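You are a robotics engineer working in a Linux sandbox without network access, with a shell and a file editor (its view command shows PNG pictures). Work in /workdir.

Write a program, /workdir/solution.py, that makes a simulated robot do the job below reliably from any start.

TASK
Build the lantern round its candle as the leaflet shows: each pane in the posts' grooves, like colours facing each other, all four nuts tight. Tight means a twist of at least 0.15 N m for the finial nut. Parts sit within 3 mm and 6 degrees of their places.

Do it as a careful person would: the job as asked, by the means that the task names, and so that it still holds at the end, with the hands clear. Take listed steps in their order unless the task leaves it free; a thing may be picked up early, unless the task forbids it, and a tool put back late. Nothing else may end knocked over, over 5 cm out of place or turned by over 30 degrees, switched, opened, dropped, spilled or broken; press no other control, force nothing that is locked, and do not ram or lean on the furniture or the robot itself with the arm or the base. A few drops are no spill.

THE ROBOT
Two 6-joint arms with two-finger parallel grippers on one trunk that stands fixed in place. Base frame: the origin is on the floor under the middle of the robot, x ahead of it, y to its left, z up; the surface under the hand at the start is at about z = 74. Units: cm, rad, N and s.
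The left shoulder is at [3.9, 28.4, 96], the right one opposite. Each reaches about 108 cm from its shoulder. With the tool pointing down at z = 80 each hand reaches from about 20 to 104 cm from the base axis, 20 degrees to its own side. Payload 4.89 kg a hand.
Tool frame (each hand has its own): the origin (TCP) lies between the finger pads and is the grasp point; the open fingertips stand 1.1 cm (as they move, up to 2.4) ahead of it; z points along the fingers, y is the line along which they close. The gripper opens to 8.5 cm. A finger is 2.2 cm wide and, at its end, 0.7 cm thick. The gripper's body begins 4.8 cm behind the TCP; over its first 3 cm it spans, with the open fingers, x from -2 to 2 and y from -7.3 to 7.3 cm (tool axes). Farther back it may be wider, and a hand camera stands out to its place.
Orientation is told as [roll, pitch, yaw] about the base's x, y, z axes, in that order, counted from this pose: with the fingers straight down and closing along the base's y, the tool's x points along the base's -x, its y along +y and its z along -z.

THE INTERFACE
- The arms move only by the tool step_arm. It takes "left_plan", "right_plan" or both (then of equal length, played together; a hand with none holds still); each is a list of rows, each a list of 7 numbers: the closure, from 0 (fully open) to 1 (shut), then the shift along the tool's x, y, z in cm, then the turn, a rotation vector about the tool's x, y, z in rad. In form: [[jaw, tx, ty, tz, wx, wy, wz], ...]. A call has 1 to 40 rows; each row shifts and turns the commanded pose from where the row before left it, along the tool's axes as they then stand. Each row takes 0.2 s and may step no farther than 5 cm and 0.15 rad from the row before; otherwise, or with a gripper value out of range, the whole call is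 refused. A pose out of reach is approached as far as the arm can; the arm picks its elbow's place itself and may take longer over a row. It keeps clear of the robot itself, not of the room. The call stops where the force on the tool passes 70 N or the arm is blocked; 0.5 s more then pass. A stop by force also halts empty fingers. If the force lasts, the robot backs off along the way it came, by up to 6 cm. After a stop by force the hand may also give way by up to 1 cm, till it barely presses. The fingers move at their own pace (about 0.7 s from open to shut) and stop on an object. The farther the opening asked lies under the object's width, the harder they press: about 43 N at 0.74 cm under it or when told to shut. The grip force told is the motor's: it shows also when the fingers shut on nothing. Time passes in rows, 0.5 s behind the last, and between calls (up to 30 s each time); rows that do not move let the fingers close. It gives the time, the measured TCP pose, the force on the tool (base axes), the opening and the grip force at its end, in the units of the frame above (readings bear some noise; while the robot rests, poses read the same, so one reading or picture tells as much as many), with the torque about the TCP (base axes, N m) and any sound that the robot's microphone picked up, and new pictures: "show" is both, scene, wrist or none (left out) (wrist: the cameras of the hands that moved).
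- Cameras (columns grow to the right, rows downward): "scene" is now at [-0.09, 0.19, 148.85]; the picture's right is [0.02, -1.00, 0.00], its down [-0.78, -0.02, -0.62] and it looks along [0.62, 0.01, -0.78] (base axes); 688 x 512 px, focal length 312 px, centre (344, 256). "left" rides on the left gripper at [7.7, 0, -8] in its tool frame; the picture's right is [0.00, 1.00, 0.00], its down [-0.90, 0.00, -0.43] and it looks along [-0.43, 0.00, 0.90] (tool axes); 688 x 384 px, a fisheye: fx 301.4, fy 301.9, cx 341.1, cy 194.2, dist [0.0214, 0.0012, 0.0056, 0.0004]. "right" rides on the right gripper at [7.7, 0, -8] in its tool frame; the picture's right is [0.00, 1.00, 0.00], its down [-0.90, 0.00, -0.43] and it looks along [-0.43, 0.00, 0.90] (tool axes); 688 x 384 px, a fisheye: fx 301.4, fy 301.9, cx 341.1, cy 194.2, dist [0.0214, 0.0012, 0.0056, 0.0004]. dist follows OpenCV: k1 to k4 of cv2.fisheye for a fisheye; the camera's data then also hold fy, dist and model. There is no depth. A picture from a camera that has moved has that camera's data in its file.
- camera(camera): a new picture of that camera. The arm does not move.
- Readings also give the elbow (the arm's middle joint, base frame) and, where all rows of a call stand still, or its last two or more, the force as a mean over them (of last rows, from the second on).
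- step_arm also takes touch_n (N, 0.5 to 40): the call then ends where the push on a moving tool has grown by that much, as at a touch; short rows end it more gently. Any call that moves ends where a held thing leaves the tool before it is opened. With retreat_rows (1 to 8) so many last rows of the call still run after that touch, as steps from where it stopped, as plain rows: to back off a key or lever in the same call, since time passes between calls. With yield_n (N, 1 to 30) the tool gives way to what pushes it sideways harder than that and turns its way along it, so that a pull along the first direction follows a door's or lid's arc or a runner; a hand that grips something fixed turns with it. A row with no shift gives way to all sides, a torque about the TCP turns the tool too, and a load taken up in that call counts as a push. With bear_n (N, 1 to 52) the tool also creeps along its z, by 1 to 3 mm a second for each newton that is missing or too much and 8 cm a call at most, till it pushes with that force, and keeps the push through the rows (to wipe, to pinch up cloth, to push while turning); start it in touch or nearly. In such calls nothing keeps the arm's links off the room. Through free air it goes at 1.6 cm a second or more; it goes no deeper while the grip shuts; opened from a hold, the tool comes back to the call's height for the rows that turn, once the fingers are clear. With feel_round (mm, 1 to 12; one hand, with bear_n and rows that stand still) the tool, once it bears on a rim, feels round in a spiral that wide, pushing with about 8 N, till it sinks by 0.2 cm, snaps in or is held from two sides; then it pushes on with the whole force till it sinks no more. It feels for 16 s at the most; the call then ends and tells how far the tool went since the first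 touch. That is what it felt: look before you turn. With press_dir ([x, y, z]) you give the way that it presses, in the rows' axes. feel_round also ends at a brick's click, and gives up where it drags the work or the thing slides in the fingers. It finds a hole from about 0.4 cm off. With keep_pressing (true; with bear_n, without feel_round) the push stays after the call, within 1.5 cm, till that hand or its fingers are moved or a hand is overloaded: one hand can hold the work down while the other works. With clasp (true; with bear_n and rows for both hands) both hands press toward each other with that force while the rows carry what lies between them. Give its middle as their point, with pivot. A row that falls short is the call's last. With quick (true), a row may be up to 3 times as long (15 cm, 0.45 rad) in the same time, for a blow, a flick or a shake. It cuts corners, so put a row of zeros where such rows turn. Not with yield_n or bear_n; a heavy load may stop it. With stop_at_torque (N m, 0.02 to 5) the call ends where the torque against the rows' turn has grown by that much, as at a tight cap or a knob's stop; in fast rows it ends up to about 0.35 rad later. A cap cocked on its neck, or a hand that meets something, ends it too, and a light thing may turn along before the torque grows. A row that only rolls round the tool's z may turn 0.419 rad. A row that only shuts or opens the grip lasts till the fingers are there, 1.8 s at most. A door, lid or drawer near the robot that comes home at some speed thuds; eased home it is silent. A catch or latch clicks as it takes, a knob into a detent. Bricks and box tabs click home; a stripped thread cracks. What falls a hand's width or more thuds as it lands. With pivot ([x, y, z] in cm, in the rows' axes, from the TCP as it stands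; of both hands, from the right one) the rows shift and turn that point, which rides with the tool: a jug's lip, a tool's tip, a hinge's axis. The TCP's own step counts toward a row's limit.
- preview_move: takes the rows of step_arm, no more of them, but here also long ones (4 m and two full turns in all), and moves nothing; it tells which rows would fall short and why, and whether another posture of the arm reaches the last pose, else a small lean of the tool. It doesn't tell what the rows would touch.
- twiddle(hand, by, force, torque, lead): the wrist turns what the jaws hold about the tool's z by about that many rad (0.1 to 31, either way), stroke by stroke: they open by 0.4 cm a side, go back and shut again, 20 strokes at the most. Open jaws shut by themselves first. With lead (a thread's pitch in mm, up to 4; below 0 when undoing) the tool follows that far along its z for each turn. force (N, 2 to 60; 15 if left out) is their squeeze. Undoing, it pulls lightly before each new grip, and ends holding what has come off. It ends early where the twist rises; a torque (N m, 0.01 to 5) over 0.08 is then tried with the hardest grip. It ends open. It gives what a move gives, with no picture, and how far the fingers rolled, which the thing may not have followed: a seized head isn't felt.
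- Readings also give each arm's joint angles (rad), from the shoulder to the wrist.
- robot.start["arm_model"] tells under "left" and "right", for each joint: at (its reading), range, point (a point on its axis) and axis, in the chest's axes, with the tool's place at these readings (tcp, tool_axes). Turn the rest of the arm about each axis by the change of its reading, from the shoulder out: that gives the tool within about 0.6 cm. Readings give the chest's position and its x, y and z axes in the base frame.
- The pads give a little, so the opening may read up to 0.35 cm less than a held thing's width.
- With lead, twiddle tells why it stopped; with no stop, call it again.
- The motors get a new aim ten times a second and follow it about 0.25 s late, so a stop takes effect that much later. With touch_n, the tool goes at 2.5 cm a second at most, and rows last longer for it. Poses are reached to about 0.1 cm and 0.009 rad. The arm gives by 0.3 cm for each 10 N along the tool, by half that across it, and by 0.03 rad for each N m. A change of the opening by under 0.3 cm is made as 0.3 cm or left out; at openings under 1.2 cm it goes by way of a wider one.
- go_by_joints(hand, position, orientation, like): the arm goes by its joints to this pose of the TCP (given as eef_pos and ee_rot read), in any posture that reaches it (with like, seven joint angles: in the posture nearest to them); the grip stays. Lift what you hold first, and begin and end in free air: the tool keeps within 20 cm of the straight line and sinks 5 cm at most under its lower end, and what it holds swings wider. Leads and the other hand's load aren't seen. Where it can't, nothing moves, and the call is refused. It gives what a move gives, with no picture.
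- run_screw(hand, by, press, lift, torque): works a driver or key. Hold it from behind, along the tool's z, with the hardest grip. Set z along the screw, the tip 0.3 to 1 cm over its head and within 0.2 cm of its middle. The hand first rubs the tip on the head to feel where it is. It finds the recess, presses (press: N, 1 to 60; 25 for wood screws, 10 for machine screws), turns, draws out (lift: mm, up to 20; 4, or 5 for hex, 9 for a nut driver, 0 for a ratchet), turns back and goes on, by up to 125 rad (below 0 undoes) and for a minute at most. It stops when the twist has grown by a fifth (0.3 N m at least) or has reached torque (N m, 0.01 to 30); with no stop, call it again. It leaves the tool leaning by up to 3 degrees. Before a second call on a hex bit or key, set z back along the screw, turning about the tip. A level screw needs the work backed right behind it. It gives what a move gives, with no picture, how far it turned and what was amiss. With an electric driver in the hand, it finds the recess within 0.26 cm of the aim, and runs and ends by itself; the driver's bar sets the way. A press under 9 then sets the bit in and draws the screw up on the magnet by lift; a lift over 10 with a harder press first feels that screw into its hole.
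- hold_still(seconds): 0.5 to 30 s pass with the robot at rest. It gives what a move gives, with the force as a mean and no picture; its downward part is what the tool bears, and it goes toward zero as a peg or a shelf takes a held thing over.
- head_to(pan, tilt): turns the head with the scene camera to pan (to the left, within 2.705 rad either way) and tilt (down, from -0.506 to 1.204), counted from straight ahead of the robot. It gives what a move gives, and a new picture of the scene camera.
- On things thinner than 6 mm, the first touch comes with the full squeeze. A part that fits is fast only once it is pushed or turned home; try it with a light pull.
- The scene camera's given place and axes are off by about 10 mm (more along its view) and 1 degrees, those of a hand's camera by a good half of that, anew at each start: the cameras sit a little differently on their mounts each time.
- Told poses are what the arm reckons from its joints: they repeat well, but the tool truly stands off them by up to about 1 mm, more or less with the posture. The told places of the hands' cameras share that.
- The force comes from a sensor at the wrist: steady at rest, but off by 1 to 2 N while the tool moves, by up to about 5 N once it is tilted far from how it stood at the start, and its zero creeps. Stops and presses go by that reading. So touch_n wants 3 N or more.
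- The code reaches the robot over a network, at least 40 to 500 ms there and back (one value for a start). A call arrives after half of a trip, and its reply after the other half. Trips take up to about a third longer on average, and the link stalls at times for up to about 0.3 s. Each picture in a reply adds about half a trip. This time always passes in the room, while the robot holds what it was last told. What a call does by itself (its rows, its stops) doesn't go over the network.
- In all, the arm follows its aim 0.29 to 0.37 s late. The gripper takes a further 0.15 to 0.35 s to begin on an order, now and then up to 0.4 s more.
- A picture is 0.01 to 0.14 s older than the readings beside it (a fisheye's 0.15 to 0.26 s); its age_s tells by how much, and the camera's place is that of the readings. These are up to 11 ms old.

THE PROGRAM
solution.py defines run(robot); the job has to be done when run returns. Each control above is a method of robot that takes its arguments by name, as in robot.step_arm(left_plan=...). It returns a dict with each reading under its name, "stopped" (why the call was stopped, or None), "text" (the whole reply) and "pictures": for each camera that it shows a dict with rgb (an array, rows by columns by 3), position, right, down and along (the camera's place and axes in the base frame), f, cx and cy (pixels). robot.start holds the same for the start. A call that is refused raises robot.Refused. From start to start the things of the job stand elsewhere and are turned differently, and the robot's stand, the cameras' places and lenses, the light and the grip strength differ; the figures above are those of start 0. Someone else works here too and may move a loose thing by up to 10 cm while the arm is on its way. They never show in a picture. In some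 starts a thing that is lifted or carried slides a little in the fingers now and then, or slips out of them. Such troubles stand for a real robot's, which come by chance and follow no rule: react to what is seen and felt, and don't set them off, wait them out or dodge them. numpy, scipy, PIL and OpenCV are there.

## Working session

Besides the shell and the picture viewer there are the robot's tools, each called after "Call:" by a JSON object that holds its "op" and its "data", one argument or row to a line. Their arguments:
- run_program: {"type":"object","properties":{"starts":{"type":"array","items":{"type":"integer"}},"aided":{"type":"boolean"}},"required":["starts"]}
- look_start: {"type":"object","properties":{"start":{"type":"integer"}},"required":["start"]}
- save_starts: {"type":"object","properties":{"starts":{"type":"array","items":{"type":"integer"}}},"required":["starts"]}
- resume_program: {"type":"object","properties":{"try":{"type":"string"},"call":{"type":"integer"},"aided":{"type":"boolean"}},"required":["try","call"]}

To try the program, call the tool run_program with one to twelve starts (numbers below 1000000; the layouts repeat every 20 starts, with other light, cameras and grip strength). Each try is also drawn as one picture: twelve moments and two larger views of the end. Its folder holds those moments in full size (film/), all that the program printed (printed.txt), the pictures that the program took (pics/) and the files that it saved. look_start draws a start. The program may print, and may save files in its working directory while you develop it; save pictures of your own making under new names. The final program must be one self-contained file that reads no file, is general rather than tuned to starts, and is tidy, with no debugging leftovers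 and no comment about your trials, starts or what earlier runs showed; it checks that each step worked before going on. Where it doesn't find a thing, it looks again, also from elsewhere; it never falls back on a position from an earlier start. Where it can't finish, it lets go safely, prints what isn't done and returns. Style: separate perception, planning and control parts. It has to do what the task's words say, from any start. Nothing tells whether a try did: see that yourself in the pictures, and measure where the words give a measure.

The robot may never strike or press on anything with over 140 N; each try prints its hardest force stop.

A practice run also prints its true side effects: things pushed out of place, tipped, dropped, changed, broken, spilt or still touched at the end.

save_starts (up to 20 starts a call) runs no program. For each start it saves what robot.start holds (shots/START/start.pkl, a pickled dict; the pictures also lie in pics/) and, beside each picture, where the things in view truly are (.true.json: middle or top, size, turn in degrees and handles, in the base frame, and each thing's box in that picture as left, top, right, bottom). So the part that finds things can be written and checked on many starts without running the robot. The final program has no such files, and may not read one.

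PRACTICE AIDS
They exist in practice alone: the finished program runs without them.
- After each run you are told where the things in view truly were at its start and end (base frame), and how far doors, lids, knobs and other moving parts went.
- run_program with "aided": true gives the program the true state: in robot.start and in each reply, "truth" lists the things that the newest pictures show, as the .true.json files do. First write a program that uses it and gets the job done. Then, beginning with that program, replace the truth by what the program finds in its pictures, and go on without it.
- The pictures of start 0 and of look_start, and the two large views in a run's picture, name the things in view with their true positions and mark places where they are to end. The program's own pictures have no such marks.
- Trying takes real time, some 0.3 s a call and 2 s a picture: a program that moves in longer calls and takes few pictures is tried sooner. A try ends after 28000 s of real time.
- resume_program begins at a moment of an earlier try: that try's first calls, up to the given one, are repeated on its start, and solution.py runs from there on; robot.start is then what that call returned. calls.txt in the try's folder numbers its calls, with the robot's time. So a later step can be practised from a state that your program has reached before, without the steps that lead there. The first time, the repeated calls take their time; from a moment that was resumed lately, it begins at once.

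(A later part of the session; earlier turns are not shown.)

```bash
cd /workdir && cat src/b_fit.py
```

```text
from a_geometry import *
# =============================================================================
# Perception: cameras and the fitting of edge models
# =============================================================================

IMAGE_CIRCLE = 330


class View:
    """A picture of a hand's fisheye camera, with the poses of tool and camera."""

    def __init__(self, picture, tcp, mount, opening):
        self.rgb = picture["rgb"].astype(np.float32)
        self.focal = np.array([picture["f"], picture["fy"]])
        self.centre = np.array([picture["cx"], picture["cy"]])
        self.dist = picture["dist"]
        left, _, right = np.linalg.svd(np.column_stack([picture[k] for k in ("right", "down", "along")]))
        self.tool = pose(tcp, left @ right @ NOMINAL_MOUNT[:3, :3].T)
        self.camera = self.tool @ mount
        self.opening = opening
        self.load = []              # solids in the hand that block the view
        self.wood = None            # the table's tint in this camera

    @property
    def eye(self):
        return self.camera[:3, 3]

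    def _bend(self, angle):
        return 1 + sum(k * angle ** (2 * n + 2) for n, k in enumerate(self.dist))

    def pixels(self, local):
        """Where points, given in the camera's frame, show in the picture."""
        radius = np.maximum(np.hypot(local[..., 0], local[..., 1]), 1e-9)
        angle = np.minimum(np.arctan2(radius, local[..., 2]), 1.6)
        return local[..., :2] * (angle * self._bend(angle) / radius)[..., None] * self.focal + self.centre

    def project(self, points):
        return self.pixels(carry_points(inverse(self.camera), points))

    def rays(self, pixels):
        flat = (np.asarray(pixels, float) - self.centre) / self.focal
        bent = angle = np.maximum(np.linalg.norm(flat, axis=-1), 1e-9)
        for _ in range(6):
            angle = bent / self._bend(np.minimum(angle, 1.4))
        local = np.concatenate([flat * (np.sin(angle) / bent)[..., None], np.cos(angle)[..., None]], -1)
        return local @ self.camera[:3, :3].T

    def sees(self, points):
        """Which points are in the picture and not behind the hand's own fingers or load."""
        pixels, (rows, columns) = self.project(points), self.rgb.shape[:2]
        seen = ((pixels > 4) & (pixels < [columns - 4, rows - 4])).all(-1)
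        seen &= np.linalg.norm(pixels - self.centre, axis=-1) < IMAGE_CIRCLE
        back = inverse(self.tool)
        eye, ends = carry_points(back, self.eye), carry_points(back, points)
        for middle, half in hand_boxes(self.opening):
            seen &= ~crosses_box(eye - middle, ends - middle, half + 0.06)
        for solid in self.load:
            seen &= ~solid.hides(self.eye, points)
        return seen

    def colours(self, pixels):
        return resample(self.rgb, pixels)


def resample(image, pixels):
    grid = np.asarray(pixels, np.float32).reshape(len(pixels), -1, 2)
    values = cv2.remap(image, grid, None, cv2.INTER_CUBIC, borderMode=cv2.BORDER_REPLICATE)
    return values.reshape(np.shape(pixels)[:-1] + image.shape[2:])


GAMMA = 2.2

# How an edge's inner side differs from its outer side, as a direction in RGB.
ANY = np.zeros(3)
DARKER = -np.array([0.75, 0.6, 0.28])
PALER = np.array([0.4, 0.5, 0.77])
BRASSY = np.array([0.75, 0.55, -0.37])
YELLOW = np.array([0.35, 0.2, -0.91])
AMBER = np.array([0.7, 0.0, -0.7])
VIOLET = np.array([0.2, -0.8, 0.57])


class Edges:
    """Points along a part's edges: place, direction, outward side, contrast and name of each."""

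    def __init__(self):
        self.rows, self.names = np.zeros((0, 4, 3)), np.zeros(0, "U8")

    def add(self, name, points, along, outward, contrast):
        self.rows = np.concatenate([self.rows, np.stack(np.broadcast_arrays(points, along, outward, contrast), 1)])
        self.names = np.concatenate([self.names, [name] * len(points)])

    def line(self, name, start, end, outward, contrast, spacing, margin=0.12):
        start, end = np.array(start, float), np.array(end, float)
        length = np.linalg.norm(end - start)
        steps = np.linspace(margin, length - margin, max(2, round(length / spacing)))[:, None]
        along = (end - start) / length
        self.add(name, start + steps * along, along, np.array(outward, float), contrast)

    def circle(self, name, middle, radius, contrast, count, eye=None, facing=None):
        """With facing 1 or -1, only the arc that is turned to the eye or away from it."""
        angles = np.linspace(0, 2 * np.pi, count, endpoint=False)
        outward = np.stack([np.cos(angles), np.sin(angles), 0 * angles], 1)
        if facing:
            outward = outward[facing * (outward @ (eye - middle) - radius) > 0]
        self.add(name, middle + radius * outward, np.cross([0, 0, 1], outward), outward, contrast)

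    def flanks(self, name, radius, low, high, eye, contrast, spacing):
        """The two outlines of an upright cylinder."""
        distance = np.hypot(*eye[:2])
        if distance > 1.5 * radius:
            for side in (-1, 1):
                angle = np.arctan2(eye[1], eye[0]) + side * np.arccos(radius / distance)
                out = np.array([np.cos(angle), np.sin(angle), 0])
                self.line(name, radius * out + [0, 0, low], radius * out + [0, 0, high], out, contrast, spacing)


def box_sides(half_x, half_y):
    """For each side of an upright box: its normal, its direction, its distance and its half length."""
    for quarter in range(4):
        axes = rotation([0, 0, quarter * QUARTER])
        depth, half = (half_x, half_y) if quarter % 2 == 0 else (half_y, half_x)
        yield axes[:, 0], axes[:, 1], depth, half


def box_flanks(edges, half_x, half_y, low, high, eye, contrast, spacing):
    """The upright edges of a box that bound it against what lies behind."""
    for x in (-half_x, half_x):
        for y in (-half_y, half_y):
            if ((eye[0] - x) * x > 0) != ((eye[1] - y) * y > 0):
                out = np.cross([0, 0, 1], eye - [x, y, 0])
                out *= np.sign(out @ [x, y, 0]) / np.linalg.norm(out)
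                edges.line("flank", [x, y, low], [x, y, high], out, contrast, spacing)


def base_edges(eye):
    edges = Edges()
    for out, along, depth, half in box_sides(BASE_HALF, BASE_HALF):
        if eye @ out < depth + 0.3:
            middle = out * depth + UP * BASE_RIM
            edges.line("plate", middle - along * half, middle + along * half, out, DARKER, 0.55, 0.6)
    edges.circle("ring", UP * RING_TOP, RING_OUTER, BRASSY, 48, eye, -1)
    edges.circle("ring", UP * RING_TOP, RING_INNER, -BRASSY, 48, eye, 1)
    return edges


def candle_edges(eye):
    edges = Edges()
    for height, way in ((CANDLE_HEIGHT, 1), (0, -1)):
        edges.circle("brim", UP * height, CANDLE_RADIUS, ANY, 48, eye, None if (eye[2] - height) * way > 3 else 1)
    edges.flanks("flank", CANDLE_RADIUS, 0, CANDLE_HEIGHT, eye, ANY, 0.3)
    return edges


def standing_candle_edges(eye):
    edges = Edges()
    edges.circle("brim", UP * CANDLE_HEIGHT, CANDLE_BRIM, PALER, 48)
    edges.circle("foot", UP * 0, CANDLE_RADIUS, ANY, 24, eye, 1)
    edges.flanks("flank", CANDLE_RADIUS, 0, CANDLE_HEIGHT - 1, eye, ANY, 0.9)
    return edges


def post_edges(eye):
    edges = Edges()
    for height, way in ((POST_HEIGHT, 1), (0, -1)):
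        end_shows = (eye[2] - height) * way > 2
        if end_shows:
            edges.circle("bore", UP * height, BORE_RADIUS, DARKER, 20)
        for (out, along, depth, half), side in product(box_sides(POST_HALF, POST_HALF), (-1, 1)):
            if end_shows or eye @ out > depth + 1:
                middle = out * depth + UP * height
                edges.line("rim", middle + side * along * 0.2, middle + side * along * half, out, ANY, 0.16)
    box_flanks(edges, POST_HALF, POST_HALF, 0.2, POST_HEIGHT - 0.2, eye, ANY, 0.45)
    return edges


def pane_edges(eye, tint):
    """A pane's four corners are cut off, so that an end that faces the eye shows two edges at its top."""
    edges, inner = Edges(), PANE_HALF - PANE_BEVEL
    for side in (-1, 1):
        out, foot = np.array([0, side, 0]), np.array([[inner, side * PANE_SKIN, 0], [-inner, side * PANE_SKIN, 0]])
        faces_eye = eye @ out > PANE_SKIN + 0.5
        edges.line("side", *(foot + UP * PANE_HEIGHT), out, ANY if faces_eye else tint, 0.4, 0.2)
        if faces_eye:
            edges.line("foot", *foot, out, tint, 0.4, 0.2)
        out, across = np.array([side, 0, 0]), np.array([0, PANE_SKIN, 0])
        upper, lower = inner * out + UP * PANE_HEIGHT, PANE_HALF * out + UP * (PANE_HEIGHT - PANE_BEVEL)
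        if eye @ out > PANE_HALF + 0.5:
            ends = [(upper, ANY), (lower, ANY), (PANE_HALF * out + UP * PANE_BEVEL, tint)]
        else:
            ends = [(lower if (eye - upper) @ (out + UP) > 0 else upper, tint)]
        for middle, contrast in ends:
            edges.line("end", middle - across, middle + across, out, contrast, 0.02)
    box_flanks(edges, PANE_HALF, PANE_SKIN, 0.2, PANE_HEIGHT - 0.2, eye, tint, 0.5)
    return edges


def roof_edges(eye):
    edges = Edges()
    for out, along, depth, half in box_sides(ROOF_HALF, ROOF_HALF):
        middle = out * depth + UP * (ROOF_PLATE if eye @ out < depth else 0)
        edges.line("plate", middle - along * half, middle + along * half, out, DARKER, 0.45, 0.4)
    edges.circle("dome", UP * DOME_BRIM, DOME_RADIUS, -DARKER, 48, eye, 1)
    edges.circle("knob", UP * KNOB_BRIM, KNOB_RADIUS, BRASSY, 32, eye, -1)
    return edges


def nut_edges(eye):
    """The outline of collar and cap, and the bore if it shows."""
    edges = Edges()
    for height, way in ((0, -1), (NUT_COLLAR, 1)):
        edges.circle("collar", UP * height, NUT_RADIUS, YELLOW, 40, eye, -1 if (eye[2] - height) * way > 0 else 1)
    edges.flanks("flank", NUT_RADIUS, 0, NUT_COLLAR, eye, YELLOW, 0.2)
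    edges.circle("cap", UP * CAP_BRIM, CAP_RADIUS, YELLOW, 24, eye, -1 if eye[2] > CAP_BRIM else 1)
    if eye[2] < -0.3 * np.hypot(*eye[:2]):
        edges.circle("bore", UP * 0, ROD_RADIUS, DARKER, 12)
    collar, cap = cylinder(NUT_RADIUS, NUT_COLLAR).distance, cylinder(CAP_RADIUS, CAP_BRIM).distance
    lines = edges.rows[:, :1] + np.linspace(-2, 2, 17)[:, None] * eye / np.linalg.norm(eye)
    outer = (np.minimum(collar(lines), cap(lines)).min(1) > -0.05) | (edges.names == "bore")
    edges.rows, edges.names = edges.rows[outer], edges.names[outer]
    return edges


def find_steps(view, pixels, normals, contrasts, reach):
    """For each pixel, the offset along its normal to the nearest fitting step in colour, and its strength."""
    offsets = np.arange(-reach - 2, reach + 2.01, 0.25)
    sideways = normals[:, ::-1] * [-1, 1]
    grid = (pixels[:, None, None] + offsets[:, None, None] * normals[:, None, None]
            + np.array([-1.2, 0, 1.2])[:, None] * sideways[:, None, None])
    profiles = np.maximum(view.colours(grid).mean(2), 0) + 1
    if reach < 2:                                   # a lens blurs light, not pixel values
        level = profiles.mean(1, keepdims=True)
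        profiles = level * (profiles / level) ** GAMMA / GAMMA
    fall = -4 * gaussian_filter1d(profiles, 2.8, axis=1, order=1, mode="nearest")
    slope = np.where(contrasts.any(1)[:, None], np.einsum("nsc,nc->ns", fall, contrasts),
                     np.linalg.norm(fall, axis=2))
    peaks = (slope >= np.roll(slope, 1, 1)) & (slope > np.roll(slope, -1, 1)) & (np.abs(offsets) <= reach)
    merit = np.sqrt(np.maximum(slope, 0)) * peaks * np.exp(-0.5 * (offsets / (reach + 0.5)) ** 2)
    rows, best = np.arange(len(pixels)), np.clip(merit.argmax(1), 2, len(offsets) - 3)
    before, top, after = (slope[rows, best + step] for step in (-2, 0, 2))
    fine = np.clip(0.5 * (before - after) / np.minimum(before - 2 * top + after, -1e-6), -1, 1)
    return offsets[best] + 0.5 * fine, np.where(merit[rows, best] > 0, top, 0)


@dataclass
class Fit:
    """A fitted pose, and for each point that was in view its edge's name and whether it was met."""
    pose: np.ndarray
    mount_step: np.ndarray
    names: np.ndarray
    met: np.ndarray

    def share(self, *names):
        chosen = np.isin(self.names, names) if names else np.ones(len(self.met), bool)
        return float(self.met[chosen].mean()) if chosen.sum() >= 2 else 0.0


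def match_edges(view, camera, place, model, reach, hidden):
    """Model points with the pixels at which their edges show, the edges' normals and their strength."""
    local = inverse(camera) @ place
    edges = model(inverse(local)[:3, 3])
    world = carry_points(place, edges.rows[:, 0])
    keep = view.sees(world)
    if hidden:
        keep &= ~hidden(view, world)
    points, along, outward, contrasts = edges.rows[keep].transpose(1, 0, 2)
    if not len(points):
        return points, np.zeros((0, 2)), np.zeros((0, 2)), np.zeros(0), edges.names[keep]
    pixels, ahead, outside = (view.pixels(carry_points(local, points + 0.01 * way)) for way in (0, along, outward))
    normals = (ahead - pixels)[:, ::-1] * [-1, 1]
    normals *= np.where(((outside - pixels) * normals).sum(1) < 0, -1, 1)[:, None]
    normals /= np.linalg.norm(normals, axis=1, keepdims=True) + 1e-12
    offsets, strength = find_steps(view, pixels, normals, contrasts, reach)
    return points, pixels + offsets[:, None] * normals, normals, strength, edges.names[keep]


def fit_edges(views, model, start, spread, reaches=(6, 3, 1.5, 1.5), mount_spread=(0,) * 6, hidden=None,
              pivot=(0, 0, 0)):
    """Moves a model from its start pose until its edges lie on those in the views.

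    spread tells how far each shift and turn about the pivot may be off (0 holds it);
    mount_spread does the same for the camera on its hand.
    """
    spread = np.array([*spread, *mount_spread], float)
    free, step = np.flatnonzero(spread), np.zeros(12)

    def poses(step):
        place = nudged(start @ pose(pivot), step[:6]) @ inverse(pose(pivot))
        return place, [nudged(view.camera, step[6:]) for view in views]

    def misses(step):
        place, cameras = poses(step)
        return np.concatenate([
            ((view.pixels(carry_points(inverse(camera) @ place, points)) - pixels) * normals).sum(1)
            for view, camera, (points, pixels, normals, _, _) in zip(views, cameras, matches)])

    for reach in reaches:
        place, cameras = poses(step)
        matches = [match_edges(view, camera, place, model, reach, hidden) for view, camera in zip(views, cameras)]
        strength = np.concatenate([match[3] for match in matches])
        trust = np.clip((strength - 1.5) / 8, 0, 1) / 0.5 ** 2
        for softness in (0.6 * reach, 0.3 * reach, 0.25 * reach):
            miss = misses(step)
            slopes = np.stack([(misses(step + 1e-4 * np.eye(12)[n]) - miss) / 1e-4 for n in free], 1)
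            weighted = slopes.T * trust / (1 + (miss / softness) ** 2)
            prior = 1 / spread[free] ** 2
            step[free] -= np.linalg.solve(weighted @ slopes + np.diag(prior), weighted @ miss + prior * step[free])
    met = (np.abs(misses(step)) < reaches[-1] - 0.2) & (strength > 2.5)
    return Fit(poses(step)[0], step[6:], np.concatenate([match[4] for match in matches]), met)


def calibrate(views, base, height_leeway):
    """The base's pose and the camera's true mount, from one hand's views of the base."""
    fit = fit_edges(views, base_edges, base, (2, 2, height_leeway, 0, 0, 0.1), (16, 10, 5, 2.5, 1.5, 1.5),
                    mount_spread=(0.6, 0.6, 0.6, 0.015, 0.015, 0.015))
    return fit, nudged(inverse(views[0].tool) @ views[0].camera, fit.mount_step)
```

```bash
cd /workdir && cat src/c_find.py
```

```text
from b_fit import *
# =============================================================================
# Perception: finding the parts on the table
# =============================================================================

CELL = 0.25
GRID_X, GRID_Y = np.arange(26, 122, CELL), np.arange(-58, 58, CELL)
GRID = np.stack(np.meshgrid(GRID_X, GRID_Y, indexing="ij"), -1)
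MATERIALS = ("wood", "timber", "iron", "brass", "amber", "violet", "wax", "paper")


def tints(rgb):
    """Redness, blueness and lightness on a log scale, so that light and colour cast only shift them."""
    red, green, blue = np.moveaxis(np.log(np.maximum(rgb, 0) + 6), -1, 0)
    return np.stack([red - green, blue - green, green], -1)


def wood_tint(views, table):
    """The table's redness and blueness in one camera's views."""
    spots = np.insert(GRID[48:260:6, 70:400:6].reshape(-1, 2), 2, table, axis=1)
    seen = [tints(view.colours(view.project(spots[view.sees(spots)]))) for view in views]
    return np.median(np.concatenate(seen), 0)[:2]


def ramp(values, low, high):
    return np.clip((values - low) / (high - low), 0, 1)


def materials(view):
    """For each pixel, how much it looks like each material, and whether it shows the table's things at all."""
    red, blue, light = np.moveaxis(tints(cv2.GaussianBlur(view.rgb, (0, 0), 1.0)) - [*view.wood, 0], -1, 0)
    pixels = np.stack(np.meshgrid(np.arange(0, red.shape[1], 2), np.arange(0, red.shape[0], 2)), -1)
    valid = view.sees((view.eye + 30 * view.rays(pixels)).reshape(-1, 3)).reshape(pixels.shape[:2])
    valid = cv2.erode(cv2.resize(valid.astype(np.uint8), red.shape[::-1]), np.ones((7, 7))) > 0
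    bare = valid & (np.abs(red) < 0.04) & (np.abs(blue) < 0.06)
    light = light - np.median(light[bare if bare.sum() > 2000 else valid])
    orange = red - 0.1 + 0.17 * blue
    grey = ramp(blue, 0.12, 0.19) * ramp(red, 0.04, -0.04)
    dark = ramp(blue, 0.0, 0.07) * ramp(red, 0.07, 0.02)
    found = {
        "wood": ramp(np.abs(red), 0.09, 0.05) * ramp(np.abs(blue), 0.13, 0.08) * ramp(light, -0.7, -0.5),
        "timber": ramp(red, 0.04, 0.08) * ramp(np.abs(blue + 0.1), 0.28, 0.2) * ramp(light, -0.15, -0.3),
        "iron": np.maximum(grey * ramp(light, -0.2, -0.4), dark * ramp(light, -0.7, -0.9)),
        "brass": ramp(blue, -0.18, -0.32) * ramp(orange, 0.03, -0.02),
        "amber": ramp(blue, -0.22, -0.38) * ramp(orange, 0.02, 0.08),
        "violet": ramp(blue, 0.2, 0.4) * ramp(red, 0.03, 0.1),
        "wax": ramp(blue - red, 0.11, 0.17) * ramp(blue - red, 0.32, 0.26) * ramp(light, -0.1, 0.1),
        "paper": ramp(blue - red, 0.22, 0.3) * ramp(red, 0.04, -0.04) * ramp(light, -0.3, -0.1),
    }
    return [(layer * valid).astype(np.float32) for layer in (*(found[name] for name in MATERIALS), valid)]


class Evidence:
    """What a set of views tells about each spot above the table."""

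    def __init__(self, views, table):
        self.views, self.table = views, table
        self.layers = [materials(view) for view in views]
        self.sums = {}

    def seen_at(self, height, pictures):
        """For each view, its weight at each spot of this height, and its pictures drawn onto the grid."""
        points = np.insert(GRID, 2, self.table + height, axis=2)
        for view, layers in zip(self.views, pictures):
            pixels, way = view.project(points).astype(np.float32), view.eye - points
            yield ((np.maximum(way[..., 2], 0) / np.linalg.norm(way, axis=-1)) ** 3,
                   np.array([cv2.remap(layer, pixels, None, cv2.INTER_LINEAR) for layer in layers]))

    def votes(self, height):
        """For each material, the weight of the views that show it at this height; under "all", of all views."""
        if height not in self.sums:
            total = sum(weight * layers for weight, layers in self.seen_at(height, self.layers))
            self.sums[height] = dict(zip((*MATERIALS, "all"), total.astype(np.float32)))
        return self.sums[height]

    def edges(self, height):
        """How well the views agree on an edge at this height, as a complex number at twice the angle of its normal."""
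        total, pictures = 0, [(tints(view.rgb)[..., 2], layers[-1]) for view, layers in zip(self.views, self.layers)]
        for weight, (light, valid) in self.seen_at(height, pictures):
            slope = np.einsum("a,aij->ij", [1, 1j], np.gradient(cv2.GaussianBlur(light, (0, 0), 0.7)))
            total = total + weight * valid * slope ** 2 / (np.abs(slope) ** 2 + 0.04 ** 2)
        return total / (self.votes(height)["all"] + 0.1)

    def share(self, material, height):
        votes = self.votes(height)
        return votes[material] / (votes["all"] + 0.1)

    def outline(self, height, *names, against=("wood", "paper")):
        """Where the materials show and next to no view sees what lies beneath."""
        seen, bare = (sum(self.votes(height)[name] for name in group) for group in (names, against))
        return seen / (seen + 2.5 * bare + 0.1)


def stencil(half, yaw=0.0, radius=0.0, middle=(0, 0)):
    """A rounded rectangle as an averaging kernel for maps of the grid."""
    size = int((np.hypot(*half) + radius + np.hypot(*middle)) / CELL) + 1
    cells = np.stack(np.mgrid[-size:size + 1, -size:size + 1], -1) * CELL
    beyond = np.maximum(np.abs(cells @ rotation([0, 0, yaw])[:2, :2] - middle) - half, 0)
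    return ramp(np.linalg.norm(beyond, axis=-1), radius + CELL, radius).astype(np.float32)


def mean_under(layer, kernel):
    return cv2.filter2D(layer, -1, kernel / kernel.sum(), borderType=cv2.BORDER_CONSTANT)


def standing_out(layer, half, yaw=0.0, radius=0.0, rim=1.5):
    """For each spot, by how much the layer is higher within the outline than in a rim round it."""
    inner, outer = stencil(half, yaw, radius), stencil(half, yaw, radius + rim)
    inside, whole = mean_under(layer, inner), mean_under(layer, outer)
    return (inside - whole) * outer.sum() / (outer.sum() - inner.sum())


def ground_of(frame, half, radius):
    """The cells of the grid that lie under a rounded rectangle."""
    return Solid(frame, half, 1, radius).distance(np.insert(GRID, 2, frame[2, 3] + 0.5, axis=2)) < 0


class Finder:
    """Picks things out of the evidence one by one; what is found hides its ground from later searches."""

    def __init__(self, evidence):
        self.share, self.outline, self.edges, self.table = evidence.share, evidence.outline, evidence.edges, evidence.table
        count, patches, areas, _ = cv2.connectedComponentsWithStats((self.share("wood", 0) > 0.8).astype(np.uint8))
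        self.free = np.zeros(GRID.shape[:2], np.uint8)
        if count > 1:
            bare = patches == 1 + areas[1:, cv2.CC_STAT_AREA].argmax()
            cv2.fillConvexPoly(self.free, cv2.convexHull(np.argwhere(bare)[:, ::-1]), 1)
        self.table_area = cv2.erode(self.free, np.ones((9, 9)))
        self.top = GRID[cv2.erode(self.free, np.ones((65, 65))) > 0]

    def best(self, merit, yaws=(0.0,), foot=0.0):
        """The highest merit among the free spots and the yaws, and the pose that has it."""
        maps = np.array([merit(yaw) * self.free for yaw in yaws])
        turn, row, column = np.unravel_index(maps.argmax(), maps.shape)
        return float(maps[turn, row, column]), upright([*GRID[row, column], self.table + foot], yaws[turn])

    def cover(self, frame, half, radius):
        self.free[ground_of(frame, half, radius)] = 0

    def leaflet(self):
        paper = self.outline(0.3, "paper", against=("wood",))

        def merit(yaw):
            strip, apron = stencil((1, LEAFLET_HALF), yaw, 0, (1, 0)), stencil((1, LEAFLET_HALF), yaw, 0, (-1, 0))
            ends = sum(stencil((1, 2), yaw, 0, (1, side * (LEAFLET_HALF + 2))) for side in (-1, 1))
            return mean_under(paper, strip) - mean_under(paper, apron) - 0.5 * mean_under(paper, ends)

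        merit, frame = self.best(merit, np.radians(np.arange(-30, 31, 1.5)))
        if merit < 0.45:
            return []
        behind = ground_of(frame @ pose([30, 0, 0]), (30, LEAFLET_HALF), 0.3)
        self.free[behind] = self.table_area[behind] = 0
        return [Thing("leaflet", frame)]

    def plates(self, kinds):
        """The wide things. The surest goes first, since they resemble each other."""
        iron, timber = self.outline(1.0, "iron"), self.outline(1.6, "timber")
        filled = self.outline(2.2, "timber", "amber", "violet")
        knob = mean_under(self.share("brass", KNOB_TOP), stencil((0, 0), 0, 1.2))
        signs = {"base": (iron, -knob, QUARTER), "roof": (iron, knob - 1, QUARTER),
                 "board": (timber, 0, QUARTER), "rack": (filled, 0, np.pi)}

        def search(kind):
            layer, bonus, period = signs[kind]
            return self.best(lambda yaw: standing_out(layer, SHAPES[kind][0].half, yaw) + 0.5 * bonus,
                             np.arange(-period / 2, period / 2, np.radians(3)))

        things = []
        for kind in sorted(kinds, key=lambda kind: -search(kind)[0]):
            merit, frame = search(kind)
            print(kind, round(merit, 2)) #DBG
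            if merit > 0.3:
                things.append(Thing(kind, frame))
                self.cover(frame, SHAPES[kind][0].half, 0.5)
        return things

    def small_things(self, kind, count, layer, half, radius):
        """Up to so many things of this outline."""
        yaws = np.arange(6) * QUARTER / 6 if half else (0.0,)
        merits = {yaw: standing_out(layer, (half, half), yaw, radius, 1.0) for yaw in yaws}
        things = []
        for _ in range(count):
            merit, frame = self.best(merits.get, yaws)
            print(kind, round(merit, 2), end="; ") #DBG
            if merit < 0.5:
                break
            things.append(Thing(kind, frame))
            self.cover(frame, (0, 0), 2 * (half + radius))
        return things

    def along(self, layer, points):
        return resample(layer, (points[:, 1::-1] - GRID[0, 0, ::-1]) / CELL).mean()

    def posts(self, board):
        """The posts on the board's pegs."""
        column = mean_under(np.min([self.share("iron", height) for height in (5, 8.5, 12)], 0), stencil((0, 0), 0, 0.5))
        column = cv2.dilate(column, np.ones((5, 5)))
        frames = [raised(board.pose @ pose(peg), BOARD_TOP) for peg in corners(PEG_OFFSET)]
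        print("posts", [round(float(self.along(column, frame[None, :3, 3])), 2) for frame in frames]) #DBG
        return [Thing("post", frame) for frame in frames if self.along(column, frame[None, :3, 3]) > 0.58]

    def panes(self, rack):
        """The panes in the rack's slots."""
        things, line = [], np.outer(np.linspace(-3, 3, 13), [1, 0, 0])

        def merit(colour, offsets):
            return self.along(self.share(colour, PANE_HEIGHT - 0.3), carry_points(rack.pose, offsets))

        for slot in RACK_SLOTS:
            best, colour, y = max((merit(colour, line + [0, y, 0]), colour, y)
                                  for colour in ("amber", "violet") for y in slot + np.arange(-0.8, 0.81, 0.1))
            print("pane", colour, round(float(best), 2), round(y - slot, 1), end="; ") #DBG
            if best > 0.7:
                ends = np.outer(np.linspace(-0.8, 0, 5), [1, 0, 0]) + [PANE_HALF, 0, 0]
                x = max(np.arange(-2, 2.01, 0.1), key=lambda x: sum(
                    merit(colour, side * ends + [x, y, 0]) - merit(colour, side * (ends + [1, 0, 0]) + [x, y, 0])
                    for side in (-1, 1)))
                print(round(x, 1), end="; ") #DBG
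                things.append(Thing("pane", rack.pose @ pose([x, y, RACK_FLOOR]), colour))
        return things

    def peaks(self, layer, count, things):
        """The places of the layer's highest peaks, each on the table or on the plate that is there."""
        layer = layer * self.table_area
        for _ in range(count):
            spot = GRID[np.unravel_index(layer.argmax(), layer.shape)]
            frame = upright([*spot, ground_under(things, spot)])
            layer[ground_of(frame, (0, 0), 3)] = 0
            yield frame

    def stray_nuts(self, count, things):
        """Up to so many nuts that have fallen onto a plate."""
        merits = np.zeros(GRID.shape[:2])
        for plate in sorted((thing.solids[0] for thing in things if thing.kind in PLATES), key=lambda plate: plate.top):
            brass = self.outline(plate.top - self.table + NUT_COLLAR, "brass", against=("wood", "timber", "iron"))
            ground = ground_of(plate.frame, plate.half, 0.5)
            merits[ground] = standing_out(brass, (0, 0), 0, NUT_RADIUS - 0.1, 1.0)[ground]
        for thing in things:
            if thing.kind in ("base", "roof", "nut"):
                merits[ground_of(thing.pose, (0, 0), 2.3 if thing.kind == "nut" else DOME_RADIUS)] = 0
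        frames = list(self.peaks(merits, count, things))
        print("stray nuts", [(round(float(self.along(merits, frame[None, :3, 3])), 2), frame[:3, 3]) for frame in frames]) #DBG
        return [Thing("nut", frame) for frame in frames if self.along(merits, frame[None, :3, 3]) > 0.4]

    def stray_candles(self, things):
        """Guesses at how a candle stands or lies that has fallen."""
        wax = np.max([self.share("wax", height) for height in (2 * CANDLE_RADIUS, CANDLE_HEIGHT + BASE_FLOOR)], 0)
        frames = list(self.peaks(standing_out(wax, (0, 0), 0, CANDLE_RADIUS - 0.5), 2, things))
        return frames + [lying(frame[:3, 3] + CANDLE_RADIUS * UP, yaw) @ pose(-CANDLE_HEIGHT / 2 * UP)
                         for frame in frames for yaw in np.arange(6) * np.pi / 6]

    def stray_posts(self, things):
        """Guesses at how a post stands, lies or leans that has fallen."""
        column = standing_out(np.min([self.share("iron", height) for height in (5, 8, 10.5)], 0), (0, 0), 0, 0.7)
        for post in things:
            if post.kind == "post":
                column[ground_of(post.pose, (0, 0), 1.9)] = 0
        standing = [frame @ upright([0, 0, 0], yaw) for frame in self.peaks(column, 2, things) for yaw in (-0.5, 0, 0.5)]
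        return standing + self.toppled_posts()

    def toppled_posts(self, count=8):
        """The likeliest poses of an iron bar that has two straight edges along its top."""
        heights, margin = np.arange(1, 11, 0.65), ((0, 0), (60, 60), (60, 60))
        iron = np.pad([self.outline(height, "iron", against=("wood", "paper", "timber")) * self.table_area
                       for height in heights], margin)
        edges = np.pad([self.edges(height).astype(np.complex64) for height in heights], margin)
        feet = 2 * np.argwhere(cv2.dilate(iron[0], np.ones((5, 5)))[::2, ::2] > 0.4)
        axis = np.outer(np.linspace(0.5, POST_HEIGHT - 0.5, 8), UP)
        beside = np.concatenate([axis + [0, 1.8, 0], axis - [0, 1.8, 0], np.outer([-0.8, POST_HEIGHT + 0.8], UP)])
        ridges = np.concatenate([axis + [-POST_HALF, side * POST_HALF, 0] for side in (-1, 1)])

        def mean_at(volume, points):
            rows, columns = (feet[:, None] + np.round(points[:, :2] / CELL).astype(int)).transpose(2, 0, 1)
            return volume[np.abs(points[:, 2:] - heights).argmin(1), rows, columns].mean(1)

        guesses = []
        for yaw in np.radians(np.arange(0, 360, 5)) if len(feet) else ():
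            lengthwise = -(edges * np.exp(-2j * yaw)).real.astype(np.float32)
            lines = np.array([cv2.dilate(layer, np.ones((2, 2))) for layer in lengthwise])
            for slope, lift in product((0, 0.14, 0.28, 0.5, 0.75, 1.0), (0, BOARD_TOP)):
                frame = lying((POST_HALF + lift) * UP, yaw, slope)
                merits = (mean_at(iron, carry_points(frame, axis)) - 0.5 * mean_at(iron, carry_points(frame, beside))
                          + mean_at(lines, carry_points(frame, ridges)))
                guesses += [(merits[n], shifted(frame, [*(GRID[0, 0] + (feet[n] - 60) * CELL), self.table]))
                            for n in np.argsort(-merits)[:40]]
        chosen, middle = [], pose(POST_HEIGHT / 2 * UP)
        for _, frame in sorted(guesses, key=lambda guess: -guess[0])[:4000]:
            if len(chosen) < count and all(gap(frame @ middle, other @ middle) > 1.5 for other in chosen):
                print("        guess", round(_, 2), (frame @ middle)[:3, 3], frame[:3, 2]) #DBG
                chosen.append(frame)
        return chosen

    def base(self, roofed=False):
        """Roughly where the lantern stands, or None."""
        self.leaflet()
        if roofed:
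            height = BASE_FLOOR + POST_HEIGHT + ROOF_PLATE
            layer = self.outline(height, "iron", "brass")
            merit, frame = self.best(lambda yaw: standing_out(layer, SHAPES["roof"][0].half, yaw),
                                     np.arange(-QUARTER / 2, QUARTER / 2, np.radians(3)))
            return frame if merit > 0.3 else None
        return next((thing.pose for thing in self.plates(["base", "roof"]) if thing.kind == "base"), None)

    def all_round(self, base, wanted):
        """Everything that stands beside the lantern; wanted tells how many of each kind there should be."""
        self.cover(base, SHAPES["base"][0].half, 0.5)
        things = self.leaflet() + self.plates(["board", "rack"] + ["roof"] * wanted["roof"])
        posts = [post for board in things if board.kind == "board" for post in self.posts(board)]
        column = np.min([self.outline(height, "iron", "timber") for height in (2, 5, 8, 10.5)], 0)
        things += posts + self.small_things("post", wanted["post"] - len(posts), column, POST_HALF - 0.1, 0)
        things += [pane for rack in things if rack.kind == "rack" for pane in self.panes(rack)]
        things += self.small_things("candle", wanted["candle"], self.share("wax", CANDLE_HEIGHT), 0, CANDLE_RADIUS - 0.1)
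        return things + self.small_things("nut", wanted["nut"], self.outline(NUT_COLLAR, "brass"), 0, NUT_RADIUS - 0.1)
```

```bash
cd /workdir && cat src/c_measure.py
```

```text
from c_find import *
# =============================================================================
# Perception: measuring things from close by
# =============================================================================

EDGES = {"base": base_edges, "candle": candle_edges, "post": post_edges, "roof": roof_edges, "nut": nut_edges,
         "amber pane": lambda eye: pane_edges(eye, AMBER), "violet pane": lambda eye: pane_edges(eye, VIOLET)}
ROUND = ("candle", "nut")
SOUND = 0.7


def hidden_by(things, eye, points):
    hidden = np.zeros(len(points), bool)
    for thing in things:
        for solid in thing.solids:
            hidden |= solid.hides(eye, points)
    return hidden


def group_edges(members, screens=()):
    """One edge model for things whose poses are given in a common frame; the screens only hide edges."""
    def model(eye):
        edges = Edges()
        for member in members:
            own = EDGES[member.name](carry_points(inverse(member.pose), eye))
            own.rows[:, :3] = own.rows[:, :3] @ member.pose[:3, :3].T
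            own.rows[:, 0] += member.pose[:3, 3]
            others = [other for other in (*members, *screens) if other is not member]
            keep = ~hidden_by(others, eye, own.rows[:, 0] + 0.02 * UP)
            edges.rows = np.concatenate([edges.rows, own.rows[keep]])
            edges.names = np.concatenate([edges.names, own.names[keep]])
        return edges
    return model


def soundness(fit):
    """The share of the edges that were met. Of a pane, which is seen edge on, the top's sides and ends tell most."""
    return (fit.share() + fit.share("side") + fit.share("end")) / 3 if "end" in fit.names else fit.share()


def fit_resting(views, thing, others, leeway):
    """Fits a thing that stands or lies within about the leeway of its supposed place.

    Returns how well that bears it out, and its pose. A pane may lean in its slot, and a candle's brim is rounded.
    """
    frame = upright(thing.pose[:3, 3], yaw_of(thing.pose))
    member = Thing(thing.kind, inverse(frame) @ thing.pose, thing.colour)
    model = standing_candle_edges if thing.kind == "candle" and not thing.toppled else group_edges([member])
    reaches = (10, 6, 3, 2.5) if thing.kind == "candle" else (10, 6, 3, 1.5, 1.5)
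    lean, turn = 0.06 * (thing.kind == "pane"), 0 if thing.kind in ROUND and lean_of(thing.pose) < 0.15 else 0.16
    nudges = [(*at, 0, 0, 0) for at in corners(0.7 * leeway)]
    if thing.kind == "post" and not thing.toppled:
        nudges += [(0, 0, 0, 0, 0, yaw * leeway) for yaw in (-1.2, -0.6, 0.6, 1.2)]

    def fit(nudge):
        return fit_edges(views, model, nudged(frame, np.array(nudge, float)), leeway * np.array([1, 1, 0, lean, 0, turn]),
                         reaches, hidden=lambda view, points: hidden_by(others, view.eye, points))

    best = fit([0] * 6)
    if soundness(best) < 0.92:
        best = max([best, *map(fit, nudges)], key=soundness)
    return soundness(best), best.pose @ member.pose


def measure_resting(view, thing, others, leeway=0.5):
    """Where a thing stands or lies that is near its supposed place, or None."""
    merit, found = fit_resting([view], thing, others, leeway)
    print(f"      {'toppled' if thing.toppled else 'standing'} {thing.name}: {merit:.2f}", P(inverse(thing.pose) @ found)[[0, 1, 3, 5]]) #DBG
    return found if merit > SOUND else None


def nut_rests(spot):
    """The ways in which a nut can lie on a spot: on its collar, or on collar and cap."""
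    return [lying(spot + height * UP, yaw, slope) @ pose(-NUT_HEIGHT / 2 * UP)
            for slope, height in ((0, NUT_RADIUS), NUT_TIPPED) for yaw in np.arange(8) * QUARTER / 2]


def nut_attitude(views, nut, others):
    """A nut's pose, whether it stands or has toppled, or None. Unless it plainly stands, that takes three views."""
    spot = carry_points(nut.pose, NUT_HEIGHT / 2 * UP)
    spot[2] = ground_under(others, spot)
    merit, standing = fit_resting(views, Thing("nut", upright(spot)), others, 0.5)
    print("      nut stands", round(merit, 2)) #DBG
    if merit > 0.94 and not nut.toppled:
        return standing
    if len(views) < 3:
        return None
    fits = [fit_resting(views, Thing("nut", rest), others, 0.5) for rest in nut_rests(spot)]
    print("      attitude", round(merit, 2), round(max(fit[0] for fit in fits[:8]), 2), round(max(fit[0] for fit in fits[8:]), 2)) #DBG
    merit, found = max((merit + 0.05, standing), *fits, key=lambda fit: fit[0])
    return found if merit > SOUND else None


def wick_on_top(view, candle):
    """Whether a speck shows in the middle of a standing candle's top."""
    x, y = np.meshgrid(*[np.linspace(-1.2, 1.2, 49)] * 2)
    disc = carry_points(candle.pose, np.stack([x, y, np.full_like(x, CANDLE_HEIGHT + 0.2)], -1))
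    light = tints(view.colours(view.project(disc)))[..., 2]
    specks = np.abs(cv2.GaussianBlur(light, (0, 0), 1) - cv2.GaussianBlur(light, (0, 0), 4))
    print("      speck", round(specks[np.hypot(x, y) < 0.6].max() / specks[np.hypot(x, y) > 0.7].mean(), 1)) #DBG
    return specks[np.hypot(x, y) < 0.6].max() > 6 * specks[np.hypot(x, y) > 0.7].mean()


def wick_ahead(views, candle):
    """A lying candle's pose, turned end for end if the wick sticks out more plainly at its foot."""
    def plainness(frame):
        stub = carry_points(frame, np.outer(CANDLE_HEIGHT + np.linspace(0.3, 0.7, 5), UP))
        across = stub + np.linspace(-0.55, 0.55, 23)[:, None, None] * np.cross(frame[:3, 2], UP)
        total = 0.0
        for view in views:
            light = tints(view.colours(view.project(across)))[..., 2]
            left, middle, right = light[:-12], light[6:-6], light[12:]
            total += (np.abs(2 * middle - left - right) - np.abs(left - right)).mean(1).max() * view.sees(stub).all()
        print("      wick", round(total, 2), end="") #DBG
        return total

    return max(candle.pose, candle.end_for_end().pose, key=plainness)


def fit_guess(views, guess, others):
    """Fits a guess at a thing in all directions. Returns how well that bears it out, and the thing."""
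    middle = SHAPES[guess.kind][0].height / 2 * UP
    views = sorted(views, key=lambda view: np.linalg.norm(view.eye - guess.pose[:3, 3]))[:8]
    spread = (0.7, 0.7, 0.7, 0.15, 0.15, 0 if guess.kind in ROUND else 0.25)
    fit = fit_edges(views, EDGES[guess.name], guess.pose, spread, (12, 8, 5, 3, 1.5, 1.5), pivot=middle,
                    hidden=lambda view, points: hidden_by(others, view.eye, points))
    sunk = table_under(others) - SHAPES[guess.kind][0].moved(fit.pose).skin()[:, 2].min()
    print(f"        {guess.name}: {fit.share():.2f} {len(fit.met)} {sunk:.2f}", carry_points(fit.pose, middle), fit.pose[:3, 2]) #DBG
    return fit.met.sum() / (len(fit.met) + 40) - max(sunk - 0.3, 0), Thing(guess.kind, raised(fit.pose, max(sunk, 0)))


def find_stray(views, kind, guesses, others, fell_at):
    """The post or candle that has fallen, or None. The end that lies nearer to where it fell is taken for its foot."""
    merit, thing = max((fit_guess(views, Thing(kind, guess), others) for guess in guesses), key=lambda fit: fit[0])
    if merit < 0.6:
        return None
    if not thing.toppled:
        return Thing(kind, upright(thing.pose[:3, 3], yaw_of(thing.pose)))
    return min(thing, thing.end_for_end(), key=lambda way: gap(way.pose, fell_at))


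def measure_turn(views, post, things):
    """By how much a post that stands among the things is turned from this pose."""
    others = [thing for thing in things if thing.kind != "post" or gap(thing.pose, post) > 1]
    fit = fit_edges(views, post_edges, post, (0.06, 0.06, 0, 0, 0, 0.15),
                    hidden=lambda view, points: hidden_by(others, view.eye, points))
    return yaw_of(inverse(post) @ fit.pose)


def grooves_ahead(views, frame):
    """The post's frame, turned so that the grooves face its x and y, and how clear that is."""
    notch = np.array([[0.66, 0, POST_HEIGHT], [0.76, 0, POST_HEIGHT], [0.86, 0, POST_HEIGHT]])
    depth = np.zeros(4)
    for quarter in range(4):
        side = frame @ upright([0, 0, 0], quarter * QUARTER)
        for view in views:
            middle, left, right = (tints(view.colours(view.project(carry_points(side, notch + [0, y, 0]))))
                                   for y in (0, 0.55, -0.55))
            depth[quarter] += min(np.linalg.norm(middle - flank, axis=1).mean() for flank in (left, right)) / len(views)
    first = int(np.argmax(depth + np.roll(depth, -1)))
    grooved, plain = np.roll(depth, -first).reshape(2, 2)
    return frame @ upright([0, 0, 0], first * QUARTER), float(grooved.min() - plain.max())


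def between_pads(change, spins):
    """The part of a change, in the tool's axes, that a thing clamped between two flat pads can make."""
    return pose(change[:3, 3] * [1, 0, 1], rotation(rotation_vector(change) * [0, 1, spins]))


def fit_held(view, held, drop):
    """Fits a thing, given in the tool's frame, that has sunk in the fingers by about the drop.

    Returns how well that bears it out, and the drop found.
    """
    frame = upright(view.tool[:3, 3], yaw_of(view.tool))
    model = group_edges([Thing(held.kind, inverse(frame) @ view.tool @ held.pose, held.colour)])
    fit = fit_edges([view], model, raised(frame, -drop), (0.03, 0.06, 0.15, 0.005, 0.003, 0.005), (6, 3, 1.5))
    return soundness(fit), frame[2, 3] - fit.pose[2, 3]


def measure_drop(view, held):
    """How far a thing has sunk in the fingers, or None if it has shifted in some other way."""
    merit, drop = fit_held(view, held, 0)
    print(f"      held {held.name}: {merit:.2f} {drop:.2f}") #DBG
    if merit < 0.8:
        deeper = max(fit_held(view, held, guess) for guess in np.arange(0.3, 4, 0.3))
        print(f"      SLID {held.name}: {deeper[0]:.2f} {deeper[1]:.2f}") #DBG
        if abs(deeper[1] - drop) < 0.2:
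            merit = max(merit, deeper[0])
        elif deeper[0] > max(0.8, merit + 0.1):
            merit, drop = deeper
    return drop * (drop > 0.15) if merit > 0.6 else None


def measure_spin(view, roof):
    """By how much the roof has turned in the fingers about its round knob."""
    frame = view.tool @ roof.pose
    fit = fit_edges([view], roof_edges, frame, (0.03, 0.03, 0.3, 0.005, 0.005, 0.1), (12, 8, 5, 3, 1.5))
    print(f"      spin {fit.share():.2f} {np.degrees(yaw_of(inverse(frame) @ fit.pose)):.2f}") #DBG
    return yaw_of(inverse(frame) @ fit.pose) if fit.share() > 0.6 else 0.0


def has_sunk(view, held, drop):
    """Whether a thing has rather sunk in the fingers by this drop than not at all."""
    print(f"      sunk {held.name} {drop:.2f}?", fit_held(view, held, drop), fit_held(view, held, 0)) #DBG
    return max(fit_held(view, held, guess) for guess in (0, drop))[1] > drop - 0.3


def fit_lantern(views, base, parts, others, leeway):
    """Fits the base, with the posts and roof that are on it so far. The parts' poses count from the base."""
    rigid = [Thing("base", pose())] + [part for part in parts if part.kind in ("post", "roof")]
    model = group_edges(rigid, [part for part in parts if part not in rigid])
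    return fit_edges(views, model, base, (leeway, leeway, 0, 0, 0, 0.1 * leeway), (4 + 8 * leeway, 5, 2.5, 1.5, 1.5),
                     hidden=lambda view, points: hidden_by(others, view.eye, points))


def P(T): return np.r_[T[:3,3],rotation_vector(T)] #DBG
```

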